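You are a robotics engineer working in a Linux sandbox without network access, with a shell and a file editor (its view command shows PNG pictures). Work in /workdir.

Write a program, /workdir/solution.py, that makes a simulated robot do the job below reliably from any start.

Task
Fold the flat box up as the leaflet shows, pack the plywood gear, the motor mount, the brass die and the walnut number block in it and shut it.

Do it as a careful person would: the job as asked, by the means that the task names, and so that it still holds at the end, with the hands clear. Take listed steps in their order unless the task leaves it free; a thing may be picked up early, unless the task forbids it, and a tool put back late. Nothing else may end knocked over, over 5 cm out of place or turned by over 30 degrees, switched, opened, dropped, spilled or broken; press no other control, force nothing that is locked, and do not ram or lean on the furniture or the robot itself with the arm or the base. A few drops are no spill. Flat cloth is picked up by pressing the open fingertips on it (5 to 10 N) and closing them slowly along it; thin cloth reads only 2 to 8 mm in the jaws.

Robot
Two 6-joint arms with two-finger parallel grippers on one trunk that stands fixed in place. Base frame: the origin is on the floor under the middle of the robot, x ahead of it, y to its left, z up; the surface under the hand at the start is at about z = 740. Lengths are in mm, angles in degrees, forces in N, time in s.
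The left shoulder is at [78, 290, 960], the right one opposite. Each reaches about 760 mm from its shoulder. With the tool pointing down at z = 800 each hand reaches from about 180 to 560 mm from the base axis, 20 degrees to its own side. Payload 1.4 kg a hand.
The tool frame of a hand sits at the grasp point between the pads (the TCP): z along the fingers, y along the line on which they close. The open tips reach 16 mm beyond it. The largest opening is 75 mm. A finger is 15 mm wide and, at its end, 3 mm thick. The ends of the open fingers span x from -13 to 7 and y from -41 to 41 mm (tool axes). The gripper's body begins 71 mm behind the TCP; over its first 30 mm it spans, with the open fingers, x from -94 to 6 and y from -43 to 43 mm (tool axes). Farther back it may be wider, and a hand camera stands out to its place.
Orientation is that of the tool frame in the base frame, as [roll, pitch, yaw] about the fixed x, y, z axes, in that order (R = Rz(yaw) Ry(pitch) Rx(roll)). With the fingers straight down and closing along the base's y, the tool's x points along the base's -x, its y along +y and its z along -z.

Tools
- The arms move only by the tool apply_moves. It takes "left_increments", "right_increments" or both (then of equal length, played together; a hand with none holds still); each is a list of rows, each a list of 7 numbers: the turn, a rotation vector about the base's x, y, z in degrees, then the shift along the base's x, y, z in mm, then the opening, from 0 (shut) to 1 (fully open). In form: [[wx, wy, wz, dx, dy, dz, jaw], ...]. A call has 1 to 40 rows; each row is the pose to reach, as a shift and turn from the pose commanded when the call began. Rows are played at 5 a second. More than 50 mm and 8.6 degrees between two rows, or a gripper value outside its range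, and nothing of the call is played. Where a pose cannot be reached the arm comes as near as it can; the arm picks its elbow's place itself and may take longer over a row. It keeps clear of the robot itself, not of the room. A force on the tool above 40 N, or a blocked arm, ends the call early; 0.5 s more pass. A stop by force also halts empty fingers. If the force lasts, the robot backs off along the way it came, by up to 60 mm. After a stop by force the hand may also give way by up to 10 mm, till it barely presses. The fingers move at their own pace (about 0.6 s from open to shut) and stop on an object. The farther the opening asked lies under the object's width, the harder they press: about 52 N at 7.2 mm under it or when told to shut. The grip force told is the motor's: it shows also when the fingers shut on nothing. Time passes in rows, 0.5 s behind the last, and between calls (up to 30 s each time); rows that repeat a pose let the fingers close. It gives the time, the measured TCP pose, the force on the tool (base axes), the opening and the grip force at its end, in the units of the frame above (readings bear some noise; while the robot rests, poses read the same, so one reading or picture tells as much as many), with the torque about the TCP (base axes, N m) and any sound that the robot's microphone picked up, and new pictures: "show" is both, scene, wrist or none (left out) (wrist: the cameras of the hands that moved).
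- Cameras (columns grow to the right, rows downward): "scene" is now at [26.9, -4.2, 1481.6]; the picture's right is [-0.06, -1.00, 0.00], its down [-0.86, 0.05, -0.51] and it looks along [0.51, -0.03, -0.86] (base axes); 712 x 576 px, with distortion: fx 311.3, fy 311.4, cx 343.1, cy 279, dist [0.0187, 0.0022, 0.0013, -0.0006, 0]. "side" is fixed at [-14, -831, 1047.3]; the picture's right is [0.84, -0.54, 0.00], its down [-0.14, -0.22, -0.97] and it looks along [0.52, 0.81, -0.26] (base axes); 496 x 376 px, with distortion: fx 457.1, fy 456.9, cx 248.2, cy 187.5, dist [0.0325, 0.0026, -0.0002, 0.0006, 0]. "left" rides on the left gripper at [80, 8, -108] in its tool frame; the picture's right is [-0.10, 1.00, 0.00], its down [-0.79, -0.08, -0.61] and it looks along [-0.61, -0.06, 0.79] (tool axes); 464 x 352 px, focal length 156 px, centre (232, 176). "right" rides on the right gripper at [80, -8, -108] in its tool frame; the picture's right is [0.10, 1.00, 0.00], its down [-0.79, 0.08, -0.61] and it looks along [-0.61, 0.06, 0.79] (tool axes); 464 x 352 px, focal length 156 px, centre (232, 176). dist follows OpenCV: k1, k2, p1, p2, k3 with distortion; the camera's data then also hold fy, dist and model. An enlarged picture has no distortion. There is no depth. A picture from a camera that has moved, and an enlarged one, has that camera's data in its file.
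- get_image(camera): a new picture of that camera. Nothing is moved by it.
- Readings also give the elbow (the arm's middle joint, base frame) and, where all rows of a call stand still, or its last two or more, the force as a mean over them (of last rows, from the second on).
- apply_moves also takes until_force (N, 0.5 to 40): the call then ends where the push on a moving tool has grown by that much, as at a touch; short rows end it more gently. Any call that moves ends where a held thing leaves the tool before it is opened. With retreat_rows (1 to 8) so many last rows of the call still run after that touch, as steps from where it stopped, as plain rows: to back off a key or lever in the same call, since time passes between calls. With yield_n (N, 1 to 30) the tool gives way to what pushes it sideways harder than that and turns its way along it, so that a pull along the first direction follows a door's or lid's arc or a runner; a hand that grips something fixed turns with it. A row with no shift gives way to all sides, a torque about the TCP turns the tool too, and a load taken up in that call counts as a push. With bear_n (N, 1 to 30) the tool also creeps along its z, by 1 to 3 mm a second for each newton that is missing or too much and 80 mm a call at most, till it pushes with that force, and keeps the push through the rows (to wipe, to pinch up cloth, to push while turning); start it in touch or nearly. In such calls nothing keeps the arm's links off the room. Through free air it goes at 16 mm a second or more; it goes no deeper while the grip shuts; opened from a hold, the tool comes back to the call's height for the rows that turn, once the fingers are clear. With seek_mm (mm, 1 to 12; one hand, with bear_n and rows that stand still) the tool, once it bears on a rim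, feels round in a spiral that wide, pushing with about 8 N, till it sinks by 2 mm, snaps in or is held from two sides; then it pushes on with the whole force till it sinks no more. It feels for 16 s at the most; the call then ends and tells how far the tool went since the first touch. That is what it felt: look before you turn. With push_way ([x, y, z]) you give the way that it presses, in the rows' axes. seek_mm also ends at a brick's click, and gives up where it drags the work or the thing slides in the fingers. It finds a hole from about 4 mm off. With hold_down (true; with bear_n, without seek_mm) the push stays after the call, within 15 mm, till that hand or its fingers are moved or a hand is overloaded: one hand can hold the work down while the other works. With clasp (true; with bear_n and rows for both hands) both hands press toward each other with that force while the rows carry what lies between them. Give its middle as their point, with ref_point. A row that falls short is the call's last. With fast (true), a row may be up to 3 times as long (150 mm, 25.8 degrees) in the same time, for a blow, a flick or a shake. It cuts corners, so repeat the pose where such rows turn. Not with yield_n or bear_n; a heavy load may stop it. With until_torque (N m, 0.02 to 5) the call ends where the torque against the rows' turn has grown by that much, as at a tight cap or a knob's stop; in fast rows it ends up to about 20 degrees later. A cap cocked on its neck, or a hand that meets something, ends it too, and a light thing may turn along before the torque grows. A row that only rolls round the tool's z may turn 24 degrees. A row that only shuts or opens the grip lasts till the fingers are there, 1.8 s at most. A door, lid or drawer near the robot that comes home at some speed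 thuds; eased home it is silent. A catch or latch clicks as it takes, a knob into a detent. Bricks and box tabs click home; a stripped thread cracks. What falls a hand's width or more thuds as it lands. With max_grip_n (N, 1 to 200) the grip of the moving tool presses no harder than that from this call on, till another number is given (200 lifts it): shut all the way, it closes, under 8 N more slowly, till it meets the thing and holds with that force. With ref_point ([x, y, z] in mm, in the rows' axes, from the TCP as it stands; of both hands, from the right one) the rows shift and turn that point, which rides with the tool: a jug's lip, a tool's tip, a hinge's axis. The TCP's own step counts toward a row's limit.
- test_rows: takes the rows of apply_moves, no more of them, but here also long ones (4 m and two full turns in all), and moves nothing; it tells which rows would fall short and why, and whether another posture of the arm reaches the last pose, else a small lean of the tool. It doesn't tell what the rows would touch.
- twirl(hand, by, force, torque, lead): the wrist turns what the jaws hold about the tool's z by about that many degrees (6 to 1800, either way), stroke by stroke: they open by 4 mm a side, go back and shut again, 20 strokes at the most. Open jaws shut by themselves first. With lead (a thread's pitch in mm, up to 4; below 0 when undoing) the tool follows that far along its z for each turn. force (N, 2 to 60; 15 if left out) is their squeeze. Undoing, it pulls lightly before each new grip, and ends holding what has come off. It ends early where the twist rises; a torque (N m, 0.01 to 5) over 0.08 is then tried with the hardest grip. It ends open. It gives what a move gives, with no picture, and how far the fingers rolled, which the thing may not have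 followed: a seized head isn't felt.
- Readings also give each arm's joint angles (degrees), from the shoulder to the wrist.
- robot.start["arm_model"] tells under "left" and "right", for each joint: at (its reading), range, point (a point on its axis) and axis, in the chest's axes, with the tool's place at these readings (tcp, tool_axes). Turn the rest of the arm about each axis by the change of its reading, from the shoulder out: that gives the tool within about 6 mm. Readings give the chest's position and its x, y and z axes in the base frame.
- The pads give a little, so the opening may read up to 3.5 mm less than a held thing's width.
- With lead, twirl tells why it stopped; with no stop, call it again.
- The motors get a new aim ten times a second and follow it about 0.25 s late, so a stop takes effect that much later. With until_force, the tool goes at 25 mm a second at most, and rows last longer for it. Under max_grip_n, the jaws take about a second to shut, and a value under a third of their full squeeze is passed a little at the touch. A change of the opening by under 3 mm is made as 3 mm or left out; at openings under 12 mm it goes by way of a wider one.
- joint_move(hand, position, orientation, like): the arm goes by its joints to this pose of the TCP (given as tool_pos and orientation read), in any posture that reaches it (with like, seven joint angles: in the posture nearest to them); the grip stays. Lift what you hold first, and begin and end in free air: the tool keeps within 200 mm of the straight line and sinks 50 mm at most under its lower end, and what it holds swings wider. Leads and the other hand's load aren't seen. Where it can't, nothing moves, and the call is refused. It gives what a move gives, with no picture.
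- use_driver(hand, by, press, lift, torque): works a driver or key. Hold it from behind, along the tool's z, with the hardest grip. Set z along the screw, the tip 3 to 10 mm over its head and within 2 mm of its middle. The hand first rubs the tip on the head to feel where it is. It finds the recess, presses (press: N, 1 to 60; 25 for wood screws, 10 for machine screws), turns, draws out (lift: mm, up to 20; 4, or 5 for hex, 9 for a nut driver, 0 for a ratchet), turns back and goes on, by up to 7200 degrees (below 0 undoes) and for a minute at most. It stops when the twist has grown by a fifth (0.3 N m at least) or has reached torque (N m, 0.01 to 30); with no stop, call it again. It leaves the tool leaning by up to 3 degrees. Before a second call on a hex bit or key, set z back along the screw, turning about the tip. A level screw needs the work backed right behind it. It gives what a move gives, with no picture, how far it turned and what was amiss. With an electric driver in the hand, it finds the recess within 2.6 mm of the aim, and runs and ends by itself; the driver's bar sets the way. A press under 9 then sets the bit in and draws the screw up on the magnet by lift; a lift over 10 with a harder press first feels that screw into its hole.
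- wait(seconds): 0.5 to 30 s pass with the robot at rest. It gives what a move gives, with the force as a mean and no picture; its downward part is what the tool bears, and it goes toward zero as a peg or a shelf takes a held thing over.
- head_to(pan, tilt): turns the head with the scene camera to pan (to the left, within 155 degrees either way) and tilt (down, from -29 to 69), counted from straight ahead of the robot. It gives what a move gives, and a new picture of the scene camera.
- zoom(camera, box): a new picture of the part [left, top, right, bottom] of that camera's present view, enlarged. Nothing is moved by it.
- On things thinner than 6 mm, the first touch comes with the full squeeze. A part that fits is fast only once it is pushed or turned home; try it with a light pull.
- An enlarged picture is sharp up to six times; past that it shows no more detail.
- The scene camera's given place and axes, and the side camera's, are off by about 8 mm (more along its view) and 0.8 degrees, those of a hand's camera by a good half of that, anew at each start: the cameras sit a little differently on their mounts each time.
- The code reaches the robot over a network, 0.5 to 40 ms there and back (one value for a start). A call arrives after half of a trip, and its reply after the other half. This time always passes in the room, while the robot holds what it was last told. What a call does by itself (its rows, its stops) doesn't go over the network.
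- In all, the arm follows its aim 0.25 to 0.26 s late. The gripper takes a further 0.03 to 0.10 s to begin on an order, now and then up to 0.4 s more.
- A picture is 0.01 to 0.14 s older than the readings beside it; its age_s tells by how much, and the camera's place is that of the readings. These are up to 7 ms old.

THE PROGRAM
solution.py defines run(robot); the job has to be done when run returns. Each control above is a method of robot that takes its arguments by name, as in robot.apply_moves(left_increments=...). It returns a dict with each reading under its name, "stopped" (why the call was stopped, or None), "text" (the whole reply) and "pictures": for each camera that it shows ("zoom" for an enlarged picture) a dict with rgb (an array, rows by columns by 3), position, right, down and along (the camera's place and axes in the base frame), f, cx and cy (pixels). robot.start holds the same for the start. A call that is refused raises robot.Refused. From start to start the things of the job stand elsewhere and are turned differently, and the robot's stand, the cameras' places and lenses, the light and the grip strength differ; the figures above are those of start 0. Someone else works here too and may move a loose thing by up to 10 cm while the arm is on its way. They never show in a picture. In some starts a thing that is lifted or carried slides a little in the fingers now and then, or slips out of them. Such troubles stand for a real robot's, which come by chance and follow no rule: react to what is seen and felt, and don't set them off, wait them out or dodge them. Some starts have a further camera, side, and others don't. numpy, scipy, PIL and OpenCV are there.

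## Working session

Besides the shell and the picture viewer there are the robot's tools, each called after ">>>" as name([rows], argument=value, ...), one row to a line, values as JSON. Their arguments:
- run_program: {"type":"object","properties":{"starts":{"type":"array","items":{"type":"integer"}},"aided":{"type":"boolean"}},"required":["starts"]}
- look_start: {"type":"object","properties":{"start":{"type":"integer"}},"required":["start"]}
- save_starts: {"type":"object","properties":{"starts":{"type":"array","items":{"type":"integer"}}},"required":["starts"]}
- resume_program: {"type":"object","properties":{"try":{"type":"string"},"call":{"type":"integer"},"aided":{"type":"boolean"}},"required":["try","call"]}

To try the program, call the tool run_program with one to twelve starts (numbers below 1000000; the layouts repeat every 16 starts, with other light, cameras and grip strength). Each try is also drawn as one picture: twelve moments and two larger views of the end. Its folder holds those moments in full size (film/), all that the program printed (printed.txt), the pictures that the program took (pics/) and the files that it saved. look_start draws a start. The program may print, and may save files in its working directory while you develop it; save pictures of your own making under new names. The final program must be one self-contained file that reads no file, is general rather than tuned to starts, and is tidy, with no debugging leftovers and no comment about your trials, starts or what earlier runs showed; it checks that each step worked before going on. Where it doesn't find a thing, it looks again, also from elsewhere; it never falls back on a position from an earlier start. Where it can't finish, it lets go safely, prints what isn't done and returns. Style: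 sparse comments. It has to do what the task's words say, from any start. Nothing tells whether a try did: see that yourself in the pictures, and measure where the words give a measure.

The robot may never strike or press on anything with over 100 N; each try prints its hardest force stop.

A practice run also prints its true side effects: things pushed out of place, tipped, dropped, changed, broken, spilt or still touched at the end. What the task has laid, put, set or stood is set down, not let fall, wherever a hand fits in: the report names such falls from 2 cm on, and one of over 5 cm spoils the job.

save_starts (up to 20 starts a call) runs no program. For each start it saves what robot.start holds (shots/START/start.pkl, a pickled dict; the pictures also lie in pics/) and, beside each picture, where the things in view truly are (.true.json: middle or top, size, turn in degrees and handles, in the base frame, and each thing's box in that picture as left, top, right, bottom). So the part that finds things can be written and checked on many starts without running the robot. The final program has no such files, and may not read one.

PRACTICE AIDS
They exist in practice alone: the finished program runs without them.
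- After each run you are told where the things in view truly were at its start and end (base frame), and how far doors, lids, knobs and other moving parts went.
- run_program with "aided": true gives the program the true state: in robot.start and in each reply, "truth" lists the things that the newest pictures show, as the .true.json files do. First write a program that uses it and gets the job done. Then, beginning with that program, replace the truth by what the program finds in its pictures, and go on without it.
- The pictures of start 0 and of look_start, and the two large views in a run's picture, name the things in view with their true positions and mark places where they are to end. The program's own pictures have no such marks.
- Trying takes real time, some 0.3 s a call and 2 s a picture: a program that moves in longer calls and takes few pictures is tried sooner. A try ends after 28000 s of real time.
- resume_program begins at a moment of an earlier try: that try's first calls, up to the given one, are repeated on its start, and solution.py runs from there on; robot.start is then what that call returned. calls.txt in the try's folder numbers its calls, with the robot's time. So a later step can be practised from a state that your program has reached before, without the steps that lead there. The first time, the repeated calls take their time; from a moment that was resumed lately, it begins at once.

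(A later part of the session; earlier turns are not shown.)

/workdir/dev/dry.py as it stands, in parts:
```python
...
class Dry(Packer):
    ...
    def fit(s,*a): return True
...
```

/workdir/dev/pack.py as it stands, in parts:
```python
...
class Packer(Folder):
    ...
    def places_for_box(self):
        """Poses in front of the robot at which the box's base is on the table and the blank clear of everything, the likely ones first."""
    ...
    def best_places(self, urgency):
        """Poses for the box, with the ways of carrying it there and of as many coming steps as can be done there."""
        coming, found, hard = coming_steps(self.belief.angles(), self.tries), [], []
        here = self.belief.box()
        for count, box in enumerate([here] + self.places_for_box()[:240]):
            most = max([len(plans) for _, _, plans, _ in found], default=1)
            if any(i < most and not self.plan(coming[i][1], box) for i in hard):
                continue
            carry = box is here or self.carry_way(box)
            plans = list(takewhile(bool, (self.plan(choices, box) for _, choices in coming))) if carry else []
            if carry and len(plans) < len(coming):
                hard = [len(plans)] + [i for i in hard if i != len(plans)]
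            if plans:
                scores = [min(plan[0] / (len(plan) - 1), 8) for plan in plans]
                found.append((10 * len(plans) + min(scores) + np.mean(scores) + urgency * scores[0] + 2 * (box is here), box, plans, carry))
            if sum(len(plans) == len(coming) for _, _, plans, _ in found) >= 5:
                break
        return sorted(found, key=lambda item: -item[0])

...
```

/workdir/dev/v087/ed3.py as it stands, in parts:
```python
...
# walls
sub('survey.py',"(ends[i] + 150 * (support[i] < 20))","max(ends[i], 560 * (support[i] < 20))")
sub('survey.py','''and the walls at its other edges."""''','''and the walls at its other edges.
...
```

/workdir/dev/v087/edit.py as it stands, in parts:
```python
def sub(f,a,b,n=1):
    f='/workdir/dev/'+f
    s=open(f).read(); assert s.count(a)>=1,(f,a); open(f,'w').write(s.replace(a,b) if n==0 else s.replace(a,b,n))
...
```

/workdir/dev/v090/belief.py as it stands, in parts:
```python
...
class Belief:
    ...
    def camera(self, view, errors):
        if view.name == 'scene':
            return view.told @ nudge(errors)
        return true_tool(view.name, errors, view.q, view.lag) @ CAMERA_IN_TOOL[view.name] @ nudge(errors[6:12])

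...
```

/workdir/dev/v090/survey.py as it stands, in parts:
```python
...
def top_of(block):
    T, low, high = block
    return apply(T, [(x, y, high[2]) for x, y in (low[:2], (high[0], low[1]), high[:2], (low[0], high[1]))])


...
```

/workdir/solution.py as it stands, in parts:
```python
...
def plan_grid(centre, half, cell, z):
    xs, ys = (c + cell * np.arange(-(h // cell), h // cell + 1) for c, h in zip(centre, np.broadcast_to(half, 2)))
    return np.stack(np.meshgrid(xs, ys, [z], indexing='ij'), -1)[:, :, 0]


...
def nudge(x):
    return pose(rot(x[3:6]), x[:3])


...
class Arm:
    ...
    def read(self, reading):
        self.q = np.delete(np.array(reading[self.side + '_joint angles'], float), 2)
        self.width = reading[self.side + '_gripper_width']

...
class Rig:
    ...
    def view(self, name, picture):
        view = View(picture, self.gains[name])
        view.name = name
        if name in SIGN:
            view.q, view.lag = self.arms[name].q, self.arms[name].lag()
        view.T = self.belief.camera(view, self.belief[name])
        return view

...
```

```bash
cd /workdir/dev; export OMP_NUM_THREADS=1 OPENBLAS_NUM_THREADS=1; grep -n "surprise" -B6 -A6 belief.py motion.py | head -70; grep -n "surprise" dev.py hooks.py; cat motion.py
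```

```text
belief.py-116-            for scale in np.geomspace(reach, max(reach / 3.5, 0.8), 6):
belief.py-117-                w = 0.4 / max(reach / 3.5, 0.8) ** 2 / (1 + ((e + J @ step) / scale) ** 2) ** 2
belief.py-118-                H = J.T @ (J * w[:, None]) + prior
belief.py-119-                step = -np.linalg.solve(H, J.T @ (w * e) + prior @ (x - x0))
belief.py-120-            x += step
belief.py-121-        view.T, view.found = self.camera(view, x[own]) @ nudge(x[n:]), found
belief.py:122:        view.surprise = (x - x0) @ prior @ (x - x0)
belief.py-123-        self.x, self.P = x[:n], np.linalg.inv(H)[:n, :n]
belief.py-124-        return int((np.abs(e + J @ step) < 1).sum())


class Trouble(Exception):
    pass


class Mishap(Trouble):
    """A step went wrong, but can be tried again."""


class Shortfall(Mishap):
    """The arm has not followed its rows, though nothing was in its way."""


def blend(A, B, t):
    return pose(rot(rotvec(B[:3, :3] @ A[:3, :3].T) * t) @ A[:3, :3], A[:3, 3] * (1 - t) + B[:3, 3] * t)


def strides(A, B, mm, degrees):
    return max(np.linalg.norm(B[:3, 3] - A[:3, 3]) / mm, np.linalg.norm(rotvec(B[:3, :3] @ A[:3, :3].T)) / degrees)


def line(A, B, mm, degrees, least=1):
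    n = int(np.ceil(max(strides(A, B, mm, degrees), least, 1)))
    return [blend(A, B, (i + 1) / n) for i in range(n)]


def measured_pose(reading, side):
    return pose(Rotation.from_euler('xyz', reading[side + '_orientation'], degrees=True).as_matrix(), reading[side + '_tool_pos'])


class Arm:
    """Keeps the commanded pose and learns how far each joint trails it through friction."""
    most_lean, in_step = 7.5, True

    def __init__(self, side, belief, reading):
        self.side, self.belief = side, belief
        self.read(reading)
        self.restart()
        self.command = measured_pose(reading, side)
        self.weights = np.array([np.diag([2.0, 60.0, 4.0])] * 6)
        self.sums = np.array([W @ (band, slope, 0) for W, band, slope in
                              zip(self.weights, (0.3, 1.3, 1.1, 1.1, 0.8, 0.7), (0, 0.12, 0.2, 0, 0, 0))])

    def read(self, reading):
        self.q = np.delete(np.array(reading[self.side + '_joint angles'], float), 2)
        self.width = reading[self.side + '_gripper_width']

    def restart(self):
        self.aim, self.way, self.jaw = self.q.copy(), np.zeros(6), min(self.width / 75, 1)
        self.push, self.load = np.zeros(3), np.zeros(6)

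    def lag(self):
        return self.q - ik(self.side, self.command)[0]

    def features(self, q, way):
        return np.c_[-way, -way * joint_loads(self.side, q), np.ones(6)]

    def expected_lag(self, q, way):
        return (self.features(q, way) * np.linalg.solve(self.weights, self.sums[..., None])[..., 0]).sum(1)

    def learn(self, moved):
        self.in_step &= np.abs((self.lag() - self.expected_lag(self.q, self.way)) * moved).max() < 2.5
        for j, (f, lag) in enumerate(zip(self.features(self.q, self.way), self.lag())):
            if moved[j] and self.in_step:
                self.weights[j] += 4 * np.outer(f, f)
                self.sums[j] += 4 * f * lag

    def tool(self):
        return true_tool(self.side, self.belief[self.side], self.q, self.lag())

    def aimed(self):
        return true_tool(self.side, self.belief[self.side], self.aim, -self.way)

    def joints(self, T, way=np.zeros(6)):
        q = ik(self.side, T)[0]
        for _ in range(3):
            q = ik(self.side, T @ inv(true_tool(self.side, self.belief[self.side], q, -way)) @ fk(self.side, q))[0]
        return q

    def insist(self, goal, limit, upward=True):
        """Leans harder toward a pose, up to this force. Gives how far the fingertips are from it."""
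        give = compliance(self.side, self.aim)[:, :3]
        error = apply(goal, TIP) - apply(self.tool(), TIP)
        if error[2] > 0 and not upward:
            self.load[2] = error[2] = 0
        distance = np.linalg.norm(error) + 1e-6
        softness = 1000 * (give.T * STIFFNESS) @ np.radians(give) + 0.7 * np.eye(3)
        self.load[:3] += np.linalg.solve(softness, error) * max(1 - 1.5 / distance, 0)
        self.load /= max(1, np.linalg.norm(self.load) / limit, np.abs(give @ self.load[:3]).max() / self.most_lean)
        return distance

    def commands(self, path, pushes):
        """For each true pose, what to command so that the tips get there despite friction, and push as asked."""
        commands, self.run = [], np.zeros(6)
        for T, push in zip(path, pushes):
            change = self.joints(T, self.way) - self.aim
            way = np.where(np.abs(change) > 0.08, np.sign(change), self.way)
            self.run = np.where(way == self.way, self.run, 0) + np.abs(change)
            self.way, self.aim, self.push = way, self.joints(T, way), push
            lean = compliance(self.side, self.aim) @ (self.load + np.r_[push, 0, 0, 0])
            lean /= max(1, np.abs(lean).max() / self.most_lean)
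            lean /= max(1, strides(fk(self.side, self.aim), fk(self.side, self.aim + lean), 108, 90))  # a longer lead passes for a blocked arm
            q = self.aim - self.expected_lag(self.aim, way) + lean
            q = np.clip(q, Q_LOW + 1.5, Q_HIGH - 1.5)
            q[2] = max(q[2], FORE_BEND + 3)
            commands.append(fk(self.side, q))
        return commands


class Rig:
    """The robot, with poses given and told as they truly are."""
    carried, clicks = None, 0

    def __init__(self, robot):
        self.robot = robot
        self.gains = {name: colour_gains(name, robot.start['pictures'][name]) for name in ('scene', 'left', 'right')}
        self.belief = Belief()
        self.arms = {side: Arm(side, self.belief, robot.start) for side in SIGN}
        self.reply = robot.start

    def view(self, name, picture):
        view = View(picture, self.gains[name])
        view.name = name
        if name in SIGN:
            view.q, view.lag = self.arms[name].q, self.arms[name].lag()
        view.T = self.belief.camera(view, self.belief[name])
        return view

    def picture(self, name):
        return self.view(name, self.robot.get_image(camera=name)['pictures'][name])

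    def zoomed(self, name, box):
        return self.view(name, self.robot.zoom(camera=name, box=[int(b) for b in box])['pictures']['zoom'])

    def play(self, paths, jaws=None, pushes=None, free=False, **options):
        """Runs true tool poses, five a second. A jaw is one opening or one for each pose."""
        count = max(len(path) for path in paths.values())
        padded = lambda items: list(items) + [items[-1]] * (count - len(items))
        steps = {}
        for side, path in paths.items():
            arm = self.arms[side]
            openings = padded(np.atleast_1d((jaws or {}).get(side, arm.jaw)))
            forces = padded(np.atleast_2d((pushes or {}).get(side, np.zeros(3))))
            steps[side] = list(zip(arm.commands(padded(path), forces), openings))
        for _ in range(12):
            steps = self.send(self.short_rows(steps), options)
            if not steps:
                break
        if free:
            for side in paths:
                self.arms[side].learn(self.arms[side].run > 2.5)

    def settle(self, side):
        """Makes the pose that a hand has got to its commanded one."""
        arm = self.arms[side]
        arm.command = measured_pose(self.reply, side)
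        with suppress(self.robot.Refused):
            self.reply = self.robot.joint_move(hand=side, position=self.reply[side + '_tool_pos'], orientation=self.reply[side + '_orientation'])
            arm.in_step = True
        arm.read(self.reply)
        arm.restart()

    def short_rows(self, steps):
        rows = {side: [(self.arms[side].command, None)] for side in steps}
        for step in zip(*steps.values()):
            last = [items[-1][0] for items in rows.values()]
            n = max(1, int(np.ceil(max(strides(A, B, 48, 8.3) for A, (B, _) in zip(last, step)))))
            for items, A, (B, jaw) in zip(rows.values(), last, step):
                items += [(blend(A, B, (k + 1) / n), jaw) for k in range(n)]
        return {side: items[1:] for side, items in rows.items()}

    def send(self, rows, options):
        """Plays as many rows as fit in a call and gives those that are left. Card that yields between the jaws
        is reported as lost; that only interrupts a move, unless a part is being carried."""
        arguments, done = {}, 40
        for side, items in rows.items():
            arm = self.arms[side]
            R, p = arm.command[:3, :3], arm.command[:3, 3]
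            arguments[side + '_increments'] = [np.r_[rotvec(T[:3, :3] @ R.T), T[:3, 3] - p, np.clip(jaw, 0, 1)].tolist() for T, jaw in items[:done]]
            arm.command, arm.jaw = items[:done][-1]
        self.reply = self.robot.apply_moves(**arguments, **options)
        for arm in self.arms.values():
            arm.read(self.reply)
        stop = self.reply['stopped']
        self.clicks += len(re.findall('click', self.reply['text']))
        if not stop and 'out of reach' in self.reply['text']:
            for side in rows:
                self.settle(side)
            raise Shortfall('a pose is out of reach')
        if not stop:
            return {side: items[done:] for side, items in rows.items() if items[done:]}
        wanted = {side: rows.get(side) or [(arm.command, arm.jaw)] for side, arm in self.arms.items()}
        for side, arm in self.arms.items():
            arm.command, arm.in_step = measured_pose(self.reply, side), False
        if self.carried or 'left the tool' not in stop:
            for arm in self.arms.values():
                arm.restart()
            raise Shortfall(stop) if 'blocked;' in stop else Mishap(stop)
        done, count = int(re.search(r'\d+', stop + '1').group()) - 1, max(map(len, wanted.values()))
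        return {side: (items + items[-1:] * count)[min(done, count - 1):count] for side, items in wanted.items()}
```

```bash
cd /workdir/dev; export OMP_NUM_THREADS=1 OPENBLAS_NUM_THREADS=1; cat belief.py; grep -n "\.found\|observe(" ../solution.py | cut -c1-150
```

```text
OTHER = {'left': 'right', 'right': 'left'}
CAMERA_IN_TOOL = {'left': pose(rz(95.6) @ rx(-37.8), (80, 8, -108)),
                  'right': pose(rz(84.4) @ rx(-37.8), (80, -8, -108))}
# Joint zeros, camera mount, sag per N m, arm mount, play in the gears.
ARM_SPREAD = np.r_[[2.0] * 6, [3.0] * 3, [0.4] * 3, 0.1, 0.15, 0.6, 1.0, [3.0] * 3, [0.5] * 3, [0.12] * 6]
ARM_MEAN = np.r_[np.zeros(12), 0.08, 0.08, 0.7, 1.0, np.zeros(6), [0.08] * 6]


def joint_loads(side, q):
    """Gravity's torque on each joint, roughly, less that of an ordinary posture."""
    shoulder, elbow, pitch, wrist, T = chain(side, q)
    Z = rz(SIGN[side] * q[0])
    across, bend = Z[:, 1], SIGN[side] * (Z @ ry(q[1] + q[2] + q[3]))[:, 0]
    masses = vec(1.2, 1.0, 0.45, 0.4, 0.65) * 0.00981
    centres = np.array([(shoulder + elbow) / 2, (elbow + pitch) / 2, (pitch + wrist) / 2, wrist,
                        wrist + 56 * T[:3, 2]])

    def torque(point, axis, first):
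        arm = masses[first:] @ (centres[first:] - point)
        return arm[0] * axis[1] - arm[1] * axis[0]

    return vec(0, torque(shoulder, across, 0) - 8, torque(elbow, across, 1) - 5, torque(pitch, across, 2),
               torque(wrist, bend, 4), 0)


def true_tool(side, errors, q, lag=np.zeros(6)):
    sag = np.r_[0, errors[12:16], 0] * joint_loads(side, q)
    q = q + errors[:6] + sag + errors[22:28] * np.tanh(3 * lag)
    root = pose(p=arm_root(side))
    return root @ nudge(errors[16:22]) @ inv(root) @ fk(side, q)


class Belief:
    """One Gaussian over the errors of arms and cameras, the box's place and its creases."""
    parts = {'left': slice(0, 28), 'right': slice(28, 56), 'scene': slice(56, 62), 'box': slice(62, 65),
             'creases': slice(65, 65 + len(CREASES))}

    def __init__(self):
        self.guess = {}
        self.x = np.r_[ARM_MEAN, ARM_MEAN, np.zeros(9 + len(CREASES))]
        self.P = np.diag(np.r_[ARM_SPREAD, ARM_SPREAD, 5, 5, 9, 0.7, 0.7, 0.7, 30, 30, 5,
                               np.full(len(CREASES), 0.02)] ** 2)

    def __getitem__(self, name):
        if name in CREASES:
            return self.x[65 + CREASES.index(name)]
        return self.x[self.parts[name]]

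    def box(self):
        return box_pose(*self['box'])

    def angles(self):
        least = [-40 if 'ear' in name else -self['back'] if name == 'lid' else 0 for name in CREASES]
        return dict(zip(CREASES, np.maximum(self['creases'], least)))

    def panels(self):
        return panel_poses(self.box(), self.angles())

    def spread(self, name):
        i = 65 + CREASES.index(name)
        return np.sqrt(self.P[i, i])

    def expect(self, name, angle, spread):
        i = 65 + CREASES.index(name)
        self.x[i] = self.guess[name] = angle
        self.P[i, :] = self.P[:, i] = 0
        self.P[i, i] = spread ** 2

    def vague(self):
        return [name for name in CREASES if self.spread(name) > 4]

    def sure(self):
        """The panels whose place is known."""
        return [name for name in PANELS if not hangs_from(name, self.vague())]

    def put_box(self, place, shift, turn):
        self.x[62:65] = place
        self.P[62:65, :] = self.P[:, 62:65] = 0
        self.loosen(shift, turn)

    def loosen(self, shift, turn):
        self.P[62:65, 62:65] += np.diag(vec(shift, shift, turn) ** 2)

    def camera(self, view, errors):
        if view.name == 'scene':
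            return view.told @ nudge(errors)
        return true_tool(view.name, errors, view.q, view.lag) @ CAMERA_IN_TOOL[view.name] @ nudge(errors[6:12])

    def observe(self, view, names, reaches=(10, 6, 4, 3)):
        """Updates the belief with the box's outline in a picture. Gives the count of points that fit."""
        own = np.arange(len(self.x))[self.parts[view.name]]
        loose = [i for i in range(62, len(self.x)) if self.P[i, i] > 0.05 ** 2]
        n = len(self.x)
        jitter = vec(0.5, 0.5, 0.4, 0.1, 0.1, 0.1) * (0.3 if view.name == 'scene' else 1)
        prior = np.zeros((n + 6, n + 6))
        prior[:n, :n], prior[n:, n:] = np.linalg.inv(self.P), np.diag(jitter ** -2)
        x0 = np.r_[self.x, np.zeros(6)]
        x = x0.copy()
        poses_at = lambda x: panel_poses(box_pose(*x[62:65]), dict(zip(CREASES, x[65:n])))
        for reach in reaches:
            mount = self.camera(view, x[own])
            view.T, poses = mount @ nudge(x[n:]), poses_at(x)
            found = match_rims(view, poses, reach, names)
            e = rim_errors(view, view.T, poses, found)
            J = np.zeros((len(e), n + 6))
            for k, d in enumerate(np.eye(6) * 0.01):
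                J[:, n + k] = (rim_errors(view, view.T @ nudge(d), poses, found) - e) / 0.01
            for i, d in zip(own, np.eye(len(own)) * 0.01):
                D = inv(mount) @ self.camera(view, x[own] + d)
                J[:, i] = J[:, n:] @ np.r_[D[:3, 3], np.degrees([D[2, 1], D[0, 2], D[1, 0]])] / 0.01
            for i in loose:
                J[:, i] = (rim_errors(view, view.T, poses_at(x + np.eye(n + 6)[i] * 0.01), found) - e) / 0.01
            step = np.zeros(n + 6)
            for scale in np.geomspace(reach, max(reach / 3.5, 0.8), 6):
                w = 0.4 / max(reach / 3.5, 0.8) ** 2 / (1 + ((e + J @ step) / scale) ** 2) ** 2
                H = J.T @ (J * w[:, None]) + prior
                step = -np.linalg.solve(H, J.T @ (w * e) + prior @ (x - x0))
            x += step
        view.T, view.found = self.camera(view, x[own]) @ nudge(x[n:]), found
        view.surprise = (x - x0) @ prior @ (x - x0)
        self.x, self.P = x[:n], np.linalg.inv(H)[:n, :n]
        return int((np.abs(e + J @ step) < 1).sum())
778:    def observe(self, view, names, reaches=(10, 6, 4, 3)):
808:        view.T, view.found = self.camera(view, x[own]) @ nudge(x[n:]), found
1385:        belief.observe(view, belief.sure(), reaches)
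1447:                    belief.observe(view, names, (3, 3))
```

```bash
cd /workdir/dev; export OMP_NUM_THREADS=1 OPENBLAS_NUM_THREADS=1; python3 - <<'E'
from edit import *
sub('belief.py',"""        view.T, view.found = self.camera(view, x[own]) @ nudge(x[n:]), found
        view.surprise = (x - x0) @ prior @ (x - x0)
""","""        view.T = self.camera(view, x[own]) @ nudge(x[n:])
""")
sub('belief.py',"        return int((np.abs(e + J @ step) < 1).sum())\n","")
sub('belief.py'," Gives the count of points that fit.","")
sub('survey.py',"""    T, low, high = block
    points = plan_grid((0, 0), 0.6""","""    T, _, high = block
    points = plan_grid((0, 0), 0.6""")
sub('pack.py',"for count, box in enumerate([here] + self.places_for_box()[:240]):","for box in [here] + self.places_for_box()[:240]:")
E
python3 build.py final; python3 chk.py; python3 - <<'E'
import re
s=open('/workdir/solution.py').read()
# attributes stored but only ever loaded as plain names
st=set(re.findall(r'\b(?:self|view|way|arm|stroke)\.(\w+)',s))
for a in sorted(st):
    if len(re.findall(r'\.'+a+r'\b',s))==1 and not re.search(r'def '+a+r'\b',s): print(a,end=' ')
E
timeout 280 python3 dry.py 0 2>&1 | cut -c1-600; diff <(cat v090/*.py | sort) <(cat $(sed 's/\([a-z]*\)/\1.py/g' modules.txt) | sort) | grep -c '^[<>]'; cp ../solution.py final_v5.py
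```

```text
unused ['__getitem__']
open/print ["            print('Not done: %s, because %s.' % (undone, trouble))"]
longest 156
== 0 [368. -81.  68.]
   places 24s [(178, 17), (178, 17), (178, 17), (176, 17)]
   prR12 beR8 prR13 beR13 rakegearL7 rakegearL14 rakedieL7 rakedieL15 rakemountR9 rakemountR18 CARRYL16(400,0,74) prL1 swR29 swR24 swL31 swL21 roL5 prR16 beR7 prR9 beR9 beR16 prR16 beR14 beR16 liR13 swR9 pkL-8/12 pkL-6/11 pkR-11/-3 gearL-6>(562,140) pkL8/10 shR27
   robot 611 s, 202 calls, cpu 77 s
29
```

>>> run_program(starts=[159,144,134,154,141,142,156,147,149,151,153,145], aided=false)

```text
start 159: the program did not end by itself; ended at 280 s after 122 calls; force stops 0; side effects: none; picture: runs/092_start159/film.png
truly, at the start (base frame, mm): flat box middle [345.0, -180.0, 741.0], turned 112.0 degrees; plywood gear middle [511.0, 93.0, 749.0], turned -29.0 degrees; flat box inside top [344.0, -181.0, 743.0], turned 112.0 degrees; motor mount middle [609.0, -89.0, 748.0], turned 149.0 degrees; brass die middle [656.0, -37.0, 748.0], turned 114.0 degrees; walnut number block middle [710.0, 95.0, 749.0], turned 30.0 degrees; flat box back wall middle [246.0, -220.0, 741.0], turned to -0.0 degrees (shut 90.0, open 0.0); flat box left side middle [387.0, -284.0, 741.0], turned to 0.0 degrees (shut 90.0, open 0.0); flat box front wall middle [445.0, -140.0, 741.0], turned to -0.0 degrees (shut 90.0, open 0.0); flat box right side middle [303.0, -76.0, 741.0], turned to 0.0 degrees (shut 90.0, open 0.0); flat box left back ear middle [288.0, -324.0, 741.0], turned to 0.0 degrees (shut 90.0, open 0.0); flat box wall top middle [471.0, -129.0, 741.0], turned to -0.0 degrees (shut 90.0, open 0.0); flat box left front ear middle [487.0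, -244.0, 741.0], turned to -0.0 degrees (shut 90.0, open 0.0); flat box right back ear middle [204.0, -116.0, 741.0], turned to 0.0 degrees (shut 90.0, open 0.0); flat box right front ear middle [403.0, -36.0, 741.0], turned to -0.0 degrees (shut 90.0, open 0.0); flat box inner wall middle [498.0, -118.0, 741.0], turned to -0.0 degrees (shut 90.0, open 0.0)
truly, at the end (base frame, mm): flat box middle [342.0, -191.0, 741.0], turned 111.0 degrees; plywood gear middle [511.0, 167.0, 749.0], turned -171.0 degrees; flat box inside top [340.0, -192.0, 743.0], turned 111.0 degrees; motor mount middle [609.0, -89.0, 748.0], turned 149.0 degrees; brass die middle [656.0, -37.0, 748.0], turned 114.0 degrees; walnut number block middle [710.0, 95.0, 749.0], turned 30.0 degrees; flat box left side middle [374.0, -274.0, 767.0], turned to 83.7 degrees (shut 90.0, open 0.0); flat box left front ear middle [475.0, -236.0, 767.0], turned to -1.4 degrees (shut 90.0, open 0.0); carriage middle [594.0, 163.0, 754.0], turned -124.0 degrees; flat box left back ear middle [275.0, -314.0, 767.0], turned to -1.4 degrees (shut 90.0, open 0.0); flat box front wall middle [442.0, -152.0, 742.0], turned to 0.0 degrees (shut 90.0, open 0.0); flat box back wall middle [242.0, -230.0, 741.0], turned to 0.0 degrees (shut 90.0, open 0.0); flat box wall top middle [469.0, -142.0, 742.0], turned to -0.0 degrees (shut 90.0, open 0.0); flat box right side middle [310.0, -108.0, 767.0], turned to 83.3 degrees (shut 90.0, open 0.0); flat box inner wall middle [495.0, -132.0, 742.0], turned to -0.0 degrees (shut 90.0, open 0.0); flat box right front ear middle [410.0, -69.0, 767.0], turned to -0.5 degrees (shut 90.0, open 0.0)
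truly, parts that move: flat box back wall turns from 90 (shut) to 0 (open) degrees: -0 at the start, -0 to 0.1 on the way, 0 at the end; flat box left side turns from 90 (shut) to 0 (open) degrees: 0 at the start, 0 to 141.7 on the way, 83.7 at the end; flat box front wall turns from 90 (shut) to 0 (open) degrees: -0 at the start, -0 to 0.4 on the way, 0 at the end; flat box right side turns from 90 (shut) to 0 (open) degrees: 0 at the start, 0 to 141.5 on the way, 83.3 at the end; flat box left back ear turns from 90 (shut) to 0 (open) degrees: 0 at the start, -11.7 to 0.3 on the way, -1.4 at the end; flat box wall top turns from 90 (shut) to 0 (open) degrees: -0 at the start, -0 to -0 on the way, -0 at the end; flat box left front ear turns from 90 (shut) to 0 (open) degrees: -0 at the start, -11.4 to 0.3 on the way, -1.4 at the end; flat box right back ear turns from 90 (shut) to 0 (open) degrees: 0 at the start, -11.3 to 0.1 on the way, -0.5 at the end

start 144: the program ran to its end; ended at 1167 s after 549 calls; force stops 0; side effects: none; picture: runs/092_start144/film.png
truly, at the start (base frame, mm): flat box middle [368.0, -81.0, 741.0], turned 158.0 degrees; plywood gear middle [698.0, 20.0, 749.0], turned 1.0 degrees; flat box inside top [368.0, -83.0, 743.0], turned 158.0 degrees; motor mount middle [769.0, -110.0, 748.0], turned 160.0 degrees; brass die middle [742.0, 139.0, 748.0], turned -130.0 degrees; walnut number block middle [573.0, 48.0, 749.0], turned 91.0 degrees; flat box back wall middle [328.0, -181.0, 741.0], turned to -0.0 degrees (shut 90.0, open 0.0); flat box left back ear middle [432.0, -222.0, 741.0], turned to 0.0 degrees (shut 90.0, open 0.0); flat box left lid wing middle [383.0, -316.0, 741.0], turned to 0.0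 degrees (shut 90.0, open 0.0); flat box lid middle [290.0, -275.0, 741.0], turned to 0.0 degrees (shut 90.0, open 0.0); flat box left side middle [472.0, -123.0, 741.0], turned to 0.0 degrees (shut 90.0, open 0.0); box leaflet middle [482.0, -419.0, 873.0], turned -145.0 degrees; flat box right back ear middle [225.0, -138.0, 741.0], turned to 0.0 degrees (shut 90.0, open 0.0); flat box right lid wing middle [195.0, -240.0, 741.0], turned to 0.0 degrees (shut 90.0, open 0.0); flat box right front ear middle [305.0, 60.0, 741.0], turned to -0.0 degrees (shut 90.0, open 0.0); flat box lid flap middle [254.0, -366.0, 741.0], turned to 0.0 degrees (shut 90.0, open 0.0)
truly, at the end (base frame, mm): flat box middle [396.0, -14.0, 741.0], turned 172.0 degrees; plywood gear middle [425.0, -63.0, 752.0], turned -103.0 degrees; flat box inside top [396.0, -16.0, 743.0], turned 172.0 degrees; motor mount middle [360.0, 14.0, 751.0], turned 172.0 degrees; brass die middle [354.0, -46.0, 751.0], turned 131.0 degrees; walnut number block middle [437.0, -2.0, 752.0], turned 83.0 degrees; box leaflet middle [484.0, -421.0, 873.0], turned -144.0 degrees; flat box wall top middle [407.0, 63.0, 793.0], turned to 78.9 degrees (shut 90.0, open 0.0); carriage middle [594.0, 233.0, 754.0], turned -124.0 degrees; flat box back wall middle [385.0, -96.0, 767.0], turned to 87.5 degrees (shut 90.0, open 0.0); flat box left back ear middle [443.0, -100.0, 767.0], turned to 89.4 degrees (shut 90.0, open 0.0); flat box right front ear middle [350.0, 71.0, 767.0], turned to 89.6 degrees (shut 90.0, open 0.0); flat box front wall middle [407.0, 67.0, 767.0], turned to 89.6 degrees (shut 90.0, open 0.0); flat box right back ear middle [328.0, -84.0, 767.0], turned to 89.4 degrees (shut 90.0, open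 0.0); flat box inner wall middle [406.0, 60.0, 769.0], turned to 100.1 degrees (shut 90.0, open 0.0); flat box lid flap middle [406.0, 55.0, 773.0], turned to 87.8 degrees (shut 90.0, open 0.0)
truly, parts that move: flat box back wall turns from 90 (shut) to 0 (open) degrees: -0 at the start, -1.4 to 90.5 on the way, 87.5 at the end; flat box left back ear turns from 90 (shut) to 0 (open) degrees: 0 at the start, -11.4 to 150.2 on the way, 89.4 at the end; flat box left lid wing turns from 90 (shut) to 0 (open) degrees: 0 at the start, 0 to 156.5 on the way, 93.4 at the end; flat box lid turns from 90 (shut) to 0 (open) degrees: 0 at the start, -0.6 to 92.4 on the way, 91.8 at the end; flat box left side turns from 90 (shut) to 0 (open) degrees: 0 at the start, 0 to 141.5 on the way, 89.5 at the end; flat box right back ear turns from 90 (shut) to 0 (open) degrees: 0 at the start, -9.9 to 154.3 on the way, 89.4 at the end; flat box right lid wing turns from 90 (shut) to 0 (open) degrees: 0 at the start, 0 to 155.8 on the way, 92.9 at the end; flat box right front ear turns from 90 (shut) to 0 (open) degrees: -0 at the start, -9.6 to 146.2 on the way, 89.6 at the end

start 134: the program ran to its end; ended at 1064 s after 523 calls; force stops 0; side effects: none; picture: runs/092_start134/film.png
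truly, at the start (base frame, mm): flat box middle [342.0, -128.0, 741.0], turned 126.0 degrees; plywood gear middle [436.0, 114.0, 749.0], turned -122.0 degrees; flat box inside top [340.0, -129.0, 743.0], turned 126.0 degrees; motor mount middle [688.0, 167.0, 748.0], turned 15.0 degrees; brass die middle [526.0, 166.0, 748.0], turned 120.0 degrees; walnut number block middle [611.0, 50.0, 749.0], turned 145.0 degrees; flat box right side middle [276.0, -37.0, 741.0], turned to 0.0 degrees (shut 90.0, open 0.0); flat box right back ear middle [190.0, -99.0, 741.0], turned to 0.0 degrees (shut 90.0, open 0.0); flat box back wall middle [254.0, -191.0, 741.0], turned to -0.0 degrees (shut 90.0, open 0.0); flat box right front ear middle [364.0, 25.0, 741.0], turned to -0.0 degrees (shut 90.0, open 0.0); flat box right lid wing middle [110.0, -169.0, 741.0], turned to 0.0 degrees (shut 90.0, open 0.0); flat box front wall middle [429.0, -66.0, 741.0], turned to -0.0 degrees (shut 90.0, open 0.0); flat box lid middle [171.0, -250.0, 741.0], turned to 0.0 degrees (shut 90.0, open 0.0); flat box wall top middle [452.0, -49.0, 741.0], turned to -0.0 degrees (shut 90.0, open 0.0); flat box left side middle [407.0, -219.0, 741.0], turned to 0.0 degrees (shut 90.0, open 0.0); flat box left back ear middle [320.0, -281.0, 741.0], turned to 0.0 degrees (shut 90.0, open 0.0)
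truly, at the end (base frame, mm): flat box middle [373.0, 1.0, 741.0], turned 166.0 degrees; plywood gear middle [345.0, 34.0, 752.0], turned 92.0 degrees; flat box inside top [372.0, -1.0, 743.0], turned 166.0 degrees; motor mount middle [329.0, -22.0, 751.0], turned -103.0 degrees; brass die middle [410.0, 16.0, 751.0], turned 131.0 degrees; walnut number block middle [399.0, -44.0, 752.0], turned 75.0 degrees; box leaflet middle [551.0, -376.0, 873.0], turned -138.0 degrees; flat box left back ear middle [411.0, -89.0, 767.0], turned to 89.4 degrees (shut 90.0, open 0.0); flat box back wall middle [353.0, -80.0, 767.0], turned to 87.4 degrees (shut 90.0, open 0.0); flat box wall top middle [391.0, 77.0, 793.0], turned to 79.2 degrees (shut 90.0, open 0.0); flat box right front ear middle [335.0, 90.0, 767.0], turned to 89.6 degrees (shut 90.0, open 0.0); flat box front wall middle [392.0, 80.0, 767.0], turned to 89.5 degrees (shut 90.0, open 0.0); carriage middle [594.0, 233.0, 754.0], turned -124.0 degrees; flat box lid flap middle [389.0, 69.0, 775.0], turned to 88.2 degrees (shut 90.0, open 0.0); flat box inner wall middle [390.0, 73.0, 769.0], turned to 99.8 degrees (shut 90.0, open 0.0); flat box right back ear middle [298.0, -62.0, 767.0], turned to 89.4 degrees (shut 90.0, open 0.0)
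truly, parts that move: flat box right side turns from 90 (shut) to 0 (open) degrees: 0 at the start, 0 to 138.9 on the way, 89.5 at the end; flat box right back ear turns from 90 (shut) to 0 (open) degrees: 0 at the start, -8.9 to 155.1 on the way, 89.4 at the end; flat box back wall turns from 90 (shut) to 0 (open) degrees: -0 at the start, -0.6 to 90.5 on the way, 87.4 at the end; flat box right front ear turns from 90 (shut) to 0 (open) degrees: -0 at the start, -8.9 to 149.2 on the way, 89.6 at the end; flat box right lid wing turns from 90 (shut) to 0 (open) degrees: 0 at the start, 0 to 151.5 on the way, 89.9 at the end; flat box front wall turns from 90 (shut) to 0 (open) degrees: -0 at the start, -0.5 to 92.8 on the way, 89.5 at the end; flat box lid turns from 90 (shut) to 0 (open) degrees: 0 at the start, -0.6 to 92 on the way, 91.4 at the end; flat box wall top turns from 90 (shut) to 0 (open) degrees: -0 at the start, -0.3 to 79.9 on the way, 79.2 at the end

start 154: the program did not end by itself; ended at 254 s after 114 calls; force stops 0; side effects: none; picture: runs/092_start154/film.png
truly, at the start (base frame, mm): flat box middle [323.0, -173.0, 741.0], turned 138.0 degrees; plywood gear middle [554.0, 11.0, 749.0], turned 29.0 degrees; flat box inside top [322.0, -174.0, 743.0], turned 138.0 degrees; motor mount middle [667.0, -63.0, 748.0], turned 62.0 degrees; brass die middle [580.0, -116.0, 748.0], turned 37.0 degrees; walnut number block middle [675.0, 75.0, 749.0], turned 173.0 degrees; flat box back wall middle [251.0, -253.0, 741.0], turned to -0.0 degrees (shut 90.0, open 0.0); flat box left back ear middle [335.0, -327.0, 741.0], turned to 0.0 degrees (shut 90.0, open 0.0); flat box left side middle [406.0, -248.0, 741.0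], turned to 0.0 degrees (shut 90.0, open 0.0); flat box lid middle [183.0, -329.0, 741.0], turned to 0.0 degrees (shut 90.0, open 0.0); flat box right back ear middle [168.0, -178.0, 741.0], turned to 0.0 degrees (shut 90.0, open 0.0); flat box right side middle [239.0, -98.0, 741.0], turned to 0.0 degrees (shut 90.0, open 0.0); flat box front wall middle [395.0, -93.0, 741.0], turned to -0.0 degrees (shut 90.0, open 0.0); flat box left lid wing middle [257.0, -399.0, 741.0], turned to 0.0 degrees (shut 90.0, open 0.0); flat box left front ear middle [478.0, -168.0, 741.0], turned to -0.0 degrees (shut 90.0, open 0.0); flat box wall top middle [414.0, -71.0, 741.0], turned to -0.0 degrees (shut 90.0, open 0.0)
truly, at the end (base frame, mm): flat box middle [312.0, -174.0, 741.0], turned 140.0 degrees; plywood gear middle [570.0, -209.0, 749.0], turned 47.0 degrees; flat box inside top [311.0, -175.0, 743.0], turned 140.0 degrees; motor mount middle [667.0, -63.0, 748.0], turned 62.0 degrees; brass die middle [580.0, -116.0, 748.0], turned 37.0 degrees; walnut number block middle [675.0, 75.0, 749.0], turned 173.0 degrees; flat box left front ear middle [450.0, -148.0, 767.0], turned to -1.2 degrees (shut 90.0, open 0.0); flat box left side middle [381.0, -231.0, 767.0], turned to 82.8 degrees (shut 90.0, open 0.0); flat box wall top middle [398.0, -69.0, 742.0], turned to -0.0 degrees (shut 90.0, open 0.0); flat box front wall middle [380.0, -91.0, 742.0], turned to 0.1 degrees (shut 90.0, open 0.0); flat box inner wall middle [416.0, -47.0, 742.0], turned to -0.0 degrees (shut 90.0, open 0.0); flat box left back ear middle [313.0, -314.0, 767.0], turned to -1.2 degrees (shut 90.0, open 0.0); box leaflet middle [476.0, -488.0, 873.0], turned -139.0 degrees; carriage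 middle [523.0, 163.0, 754.0], turned -124.0 degrees; flat box right front ear middle [297.0, -22.0, 756.0], turned to -0.0 degrees (shut 90.0, open 0.0); flat box back wall middle [243.0, -256.0, 741.0], turned to 0.0 degrees (shut 90.0, open 0.0)
truly, parts that move: flat box back wall turns from 90 (shut) to 0 (open) degrees: -0 at the start, -0 to 0.1 on the way, 0 at the end; flat box left back ear turns from 90 (shut) to 0 (open) degrees: 0 at the start, -11.1 to 0.5 on the way, -1.2 at the end; flat box left side turns from 90 (shut) to 0 (open) degrees: 0 at the start, 0 to 140 on the way, 82.8 at the end; flat box lid turns from 90 (shut) to 0 (open) degrees: 0 at the start, 0 to 0 on the way, 0 at the end; flat box right back ear turns from 90 (shut) to 0 (open) degrees: 0 at the start, 0 to 0 on the way, -0 at the end; flat box right side turns from 90 (shut) to 0 (open) degrees: 0 at the start, 0 to 72.1 on the way, 35.4 at the end; flat box front wall turns from 90 (shut) to 0 (open) degrees: -0 at the start, -0 to 0.3 on the way, 0.1 at the end; flat box left lid wing turns from 90 (shut) to 0 (open) degrees: 0 at the start, 0 to 0.1 on the way, 0.1 at the end

start 141: the program ran to its end; ended at 1154 s after 589 calls; force stops 3, the hardest at 40 N; side effects: none; picture: runs/092_start141/film.png
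truly, at the start (base frame, mm): flat box middle [333.0, -137.0, 741.0], turned 116.0 degrees; plywood gear middle [600.0, -73.0, 749.0], turned 159.0 degrees; flat box inside top [331.0, -138.0, 743.0], turned 116.0 degrees; motor mount middle [658.0, 96.0, 748.0], turned -154.0 degrees; brass die middle [707.0, -123.0, 748.0], turned -127.0 degrees; walnut number block middle [432.0, 135.0, 749.0], turned 156.0 degrees; flat box left side middle [382.0, -238.0, 741.0], turned to 0.0 degrees (shut 90.0, open 0.0); flat box left front ear middle [479.0, -190.0, 741.0], turned to -0.0 degrees (shut 90.0, open 0.0); flat box right front ear middle [380.0, 11.0, 741.0], turned to -0.0 degrees (shut 90.0, open 0.0); flat box left back ear middle [286.0, -284.0, 741.0], turned to 0.0 degrees (shut 90.0, open 0.0); flat box front wall middle [429.0, -90.0, 741.0], turned to -0.0 degrees (shut 90.0, open 0.0); flat box back wall middle [237.0, -184.0, 741.0], turned to -0.0 degrees (shut 90.0, open 0.0); flat box right side middle [284.0, -36.0, 741.0], turned to 0.0 degrees (shut 90.0, open 0.0); flat box wall top middle [455.0, -77.0, 741.0], turned to -0.0 degrees (shut 90.0, open 0.0); box leaflet middle [504.0, -398.0, 873.0], turned -141.0 degrees; flat box inner wall middle [481.0, -65.0, 741.0], turned to -0.0 degrees (shut 90.0, open 0.0)
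truly, at the end (base frame, mm): flat box middle [393.0, -15.0, 741.0], turned 163.0 degrees; plywood gear middle [409.0, -59.0, 752.0], turned -116.0 degrees; flat box inside top [392.0, -16.0, 743.0], turned 163.0 degrees; motor mount middle [427.0, -3.0, 751.0], turned 164.0 degrees; brass die middle [348.0, -46.0, 751.0], turned -117.0 degrees; walnut number block middle [360.0, 10.0, 752.0], turned 73.0 degrees; box leaflet middle [504.0, -398.0, 873.0], turned -141.0 degrees; flat box left back ear middle [426.0, -107.0, 767.0], turned to 89.4 degrees (shut 90.0, open 0.0); flat box back wall middle [369.0, -94.0, 767.0], turned to 87.5 degrees (shut 90.0, open 0.0); flat box wall top middle [415.0, 60.0, 793.0], turned to 79.1 degrees (shut 90.0, open 0.0); flat box right front ear middle [360.0, 77.0, 767.0], turned to 89.6 degrees (shut 90.0, open 0.0); carriage middle [594.0, 233.0, 754.0], turned -124.0 degrees; flat box right back ear middle [315.0, -74.0, 767.0], turned to 89.5 degrees (shut 90.0, open 0.0); flat box front wall middle [416.0, 64.0, 767.0], turned to 89.6 degrees (shut 90.0, open 0.0); flat box inner wall middle [414.0, 57.0, 769.0], turned to 99.9 degrees (shut 90.0, open 0.0); flat box lid flap middle [413.0, 52.0, 773.0], turned to 87.8 degrees (shut 90.0, open 0.0)
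truly, parts that move: flat box left side turns from 90 (shut) to 0 (open) degrees: 0 at the start, 0 to 141.2 on the way, 89.5 at the end; flat box left front ear turns from 90 (shut) to 0 (open) degrees: -0 at the start, -10.5 to 143.8 on the way, 89.6 at the end; flat box right front ear turns from 90 (shut) to 0 (open) degrees: -0 at the start, -10.1 to 148.6 on the way, 89.6 at the end; flat box left back ear turns from 90 (shut) to 0 (open) degrees: 0 at the start, -10.8 to 143.5 on the way, 89.4 at the end; flat box front wall turns from 90 (shut) to 0 (open) degrees: -0 at the start, -0.4 to 92 on the way, 89.6 at the end; flat box back wall turns from 90 (shut) to 0 (open) degrees: -0 at the start, -1.3 to 90.5 on the way, 87.5 at the end; flat box right side turns from 90 (shut) to 0 (open) degrees: 0 at the start, 0 to 141 on the way, 88.7 at the end; flat box wall top turns from 90 (shut) to 0 (open) degrees: -0 at the start, -0.1 to 79.9 on the way, 79.1 at the end

start 142: the program ran to its end; ended at 1245 s after 629 calls; force stops 1, the hardest at 40 N; side effects: none; picture: runs/092_start142/film.png
truly, at the start (base frame, mm): flat box middle [325.0, -154.0, 741.0], turned 123.0 degrees; plywood gear middle [702.0, 154.0, 749.0], turned 101.0 degrees; flat box inside top [324.0, -155.0, 743.0], turned 123.0 degrees; motor mount middle [558.0, -33.0, 748.0], turned 109.0 degrees; brass die middle [504.0, 60.0, 748.0], turned 18.0 degrees; walnut number block middle [713.0, -9.0, 749.0], turned 27.0 degrees; flat box left side middle [387.0, -248.0, 741.0], turned to 0.0 degrees (shut 90.0, open 0.0); flat box back wall middle [236.0, -213.0, 741.0], turned to -0.0 degrees (shut 90.0, open 0.0); flat box left back ear middle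 [297.0, -307.0, 741.0], turned to 0.0 degrees (shut 90.0, open 0.0); flat box front wall middle [415.0, -96.0, 741.0], turned to -0.0 degrees (shut 90.0, open 0.0); flat box left front ear middle [477.0, -189.0, 741.0], turned to -0.0 degrees (shut 90.0, open 0.0); flat box wall top middle [439.0, -80.0, 741.0], turned to -0.0 degrees (shut 90.0, open 0.0); flat box right side middle [264.0, -60.0, 741.0], turned to -0.0 degrees (shut 90.0, open 0.0); flat box inner wall middle [463.0, -64.0, 741.0], turned to -0.0 degrees (shut 90.0, open 0.0); flat box right back ear middle [175.0, -119.0, 741.0], turned to 0.0 degrees (shut 90.0, open 0.0); flat box right front ear middle [354.0, -2.0, 741.0], turned to -0.0 degrees (shut 90.0, open 0.0)
truly, at the end (base frame, mm): flat box middle [402.0, -41.0, 741.0], turned 168.0 degrees; plywood gear middle [443.0, -33.0, 752.0], turned 35.0 degrees; flat box inside top [401.0, -42.0, 743.0], turned 168.0 degrees; motor mount middle [357.0, -67.0, 751.0], turned 78.0 degrees; brass die middle [374.0, -7.0, 751.0], turned -176.0 degrees; walnut number block middle [431.0, -90.0, 752.0], turned -14.0 degrees; box leaflet middle [613.0, -401.0, 873.0], turned -134.0 degrees; flat box back wall middle [385.0, -122.0, 767.0], turned to 87.5 degrees (shut 90.0, open 0.0); flat box left back ear middle [443.0, -130.0, 767.0], turned to 89.4 degrees (shut 90.0, open 0.0); flat box right back ear middle [329.0, -106.0, 767.0], turned to 89.8 degrees (shut 90.0, open 0.0); flat box lid middle [400.0, -48.0, 794.0], turned to 91.2 degrees (shut 90.0, open 0.0); flat box left lid wing middle [479.0, -61.0, 775.0], turned to 97.0 degrees (shut 90.0, open 0.0); flat box wall top middle [418.0, 36.0, 793.0], turned to 80.1 degrees (shut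 90.0, open 0.0); flat box right front ear middle [362.0, 48.0, 767.0], turned to 89.6 degrees (shut 90.0, open 0.0); flat box left side middle [487.0, -59.0, 767.0], turned to 89.5 degrees (shut 90.0, open 0.0); carriage middle [594.0, 163.0, 754.0], turned -124.0 degrees
truly, parts that move: flat box left side turns from 90 (shut) to 0 (open) degrees: 0 at the start, 0 to 140.8 on the way, 89.5 at the end; flat box back wall turns from 90 (shut) to 0 (open) degrees: -0 at the start, -1.4 to 90.5 on the way, 87.5 at the end; flat box left back ear turns from 90 (shut) to 0 (open) degrees: 0 at the start, -9.9 to 151.2 on the way, 89.4 at the end; flat box front wall turns from 90 (shut) to 0 (open) degrees: -0 at the start, -0.3 to 92.1 on the way, 89.5 at the end; flat box left front ear turns from 90 (shut) to 0 (open) degrees: -0 at the start, -9.7 to 149.1 on the way, 89.6 at the end; flat box wall top turns from 90 (shut) to 0 (open) degrees: -0 at the start, -0 to 80.8 on the way, 80.1 at the end; flat box right side turns from 90 (shut) to 0 (open) degrees: -0 at the start, -0 to 135.2 on the way, 89.5 at the end; flat box inner wall turns from 90 (shut) to 0 (open) degrees: -0 at the start, -0 to 122.5 on the way, 99 at the end

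start 156: the program ran to its end; ended at 1245 s after 602 calls; force stops 0; side effects: none; picture: runs/092_start156/film.png
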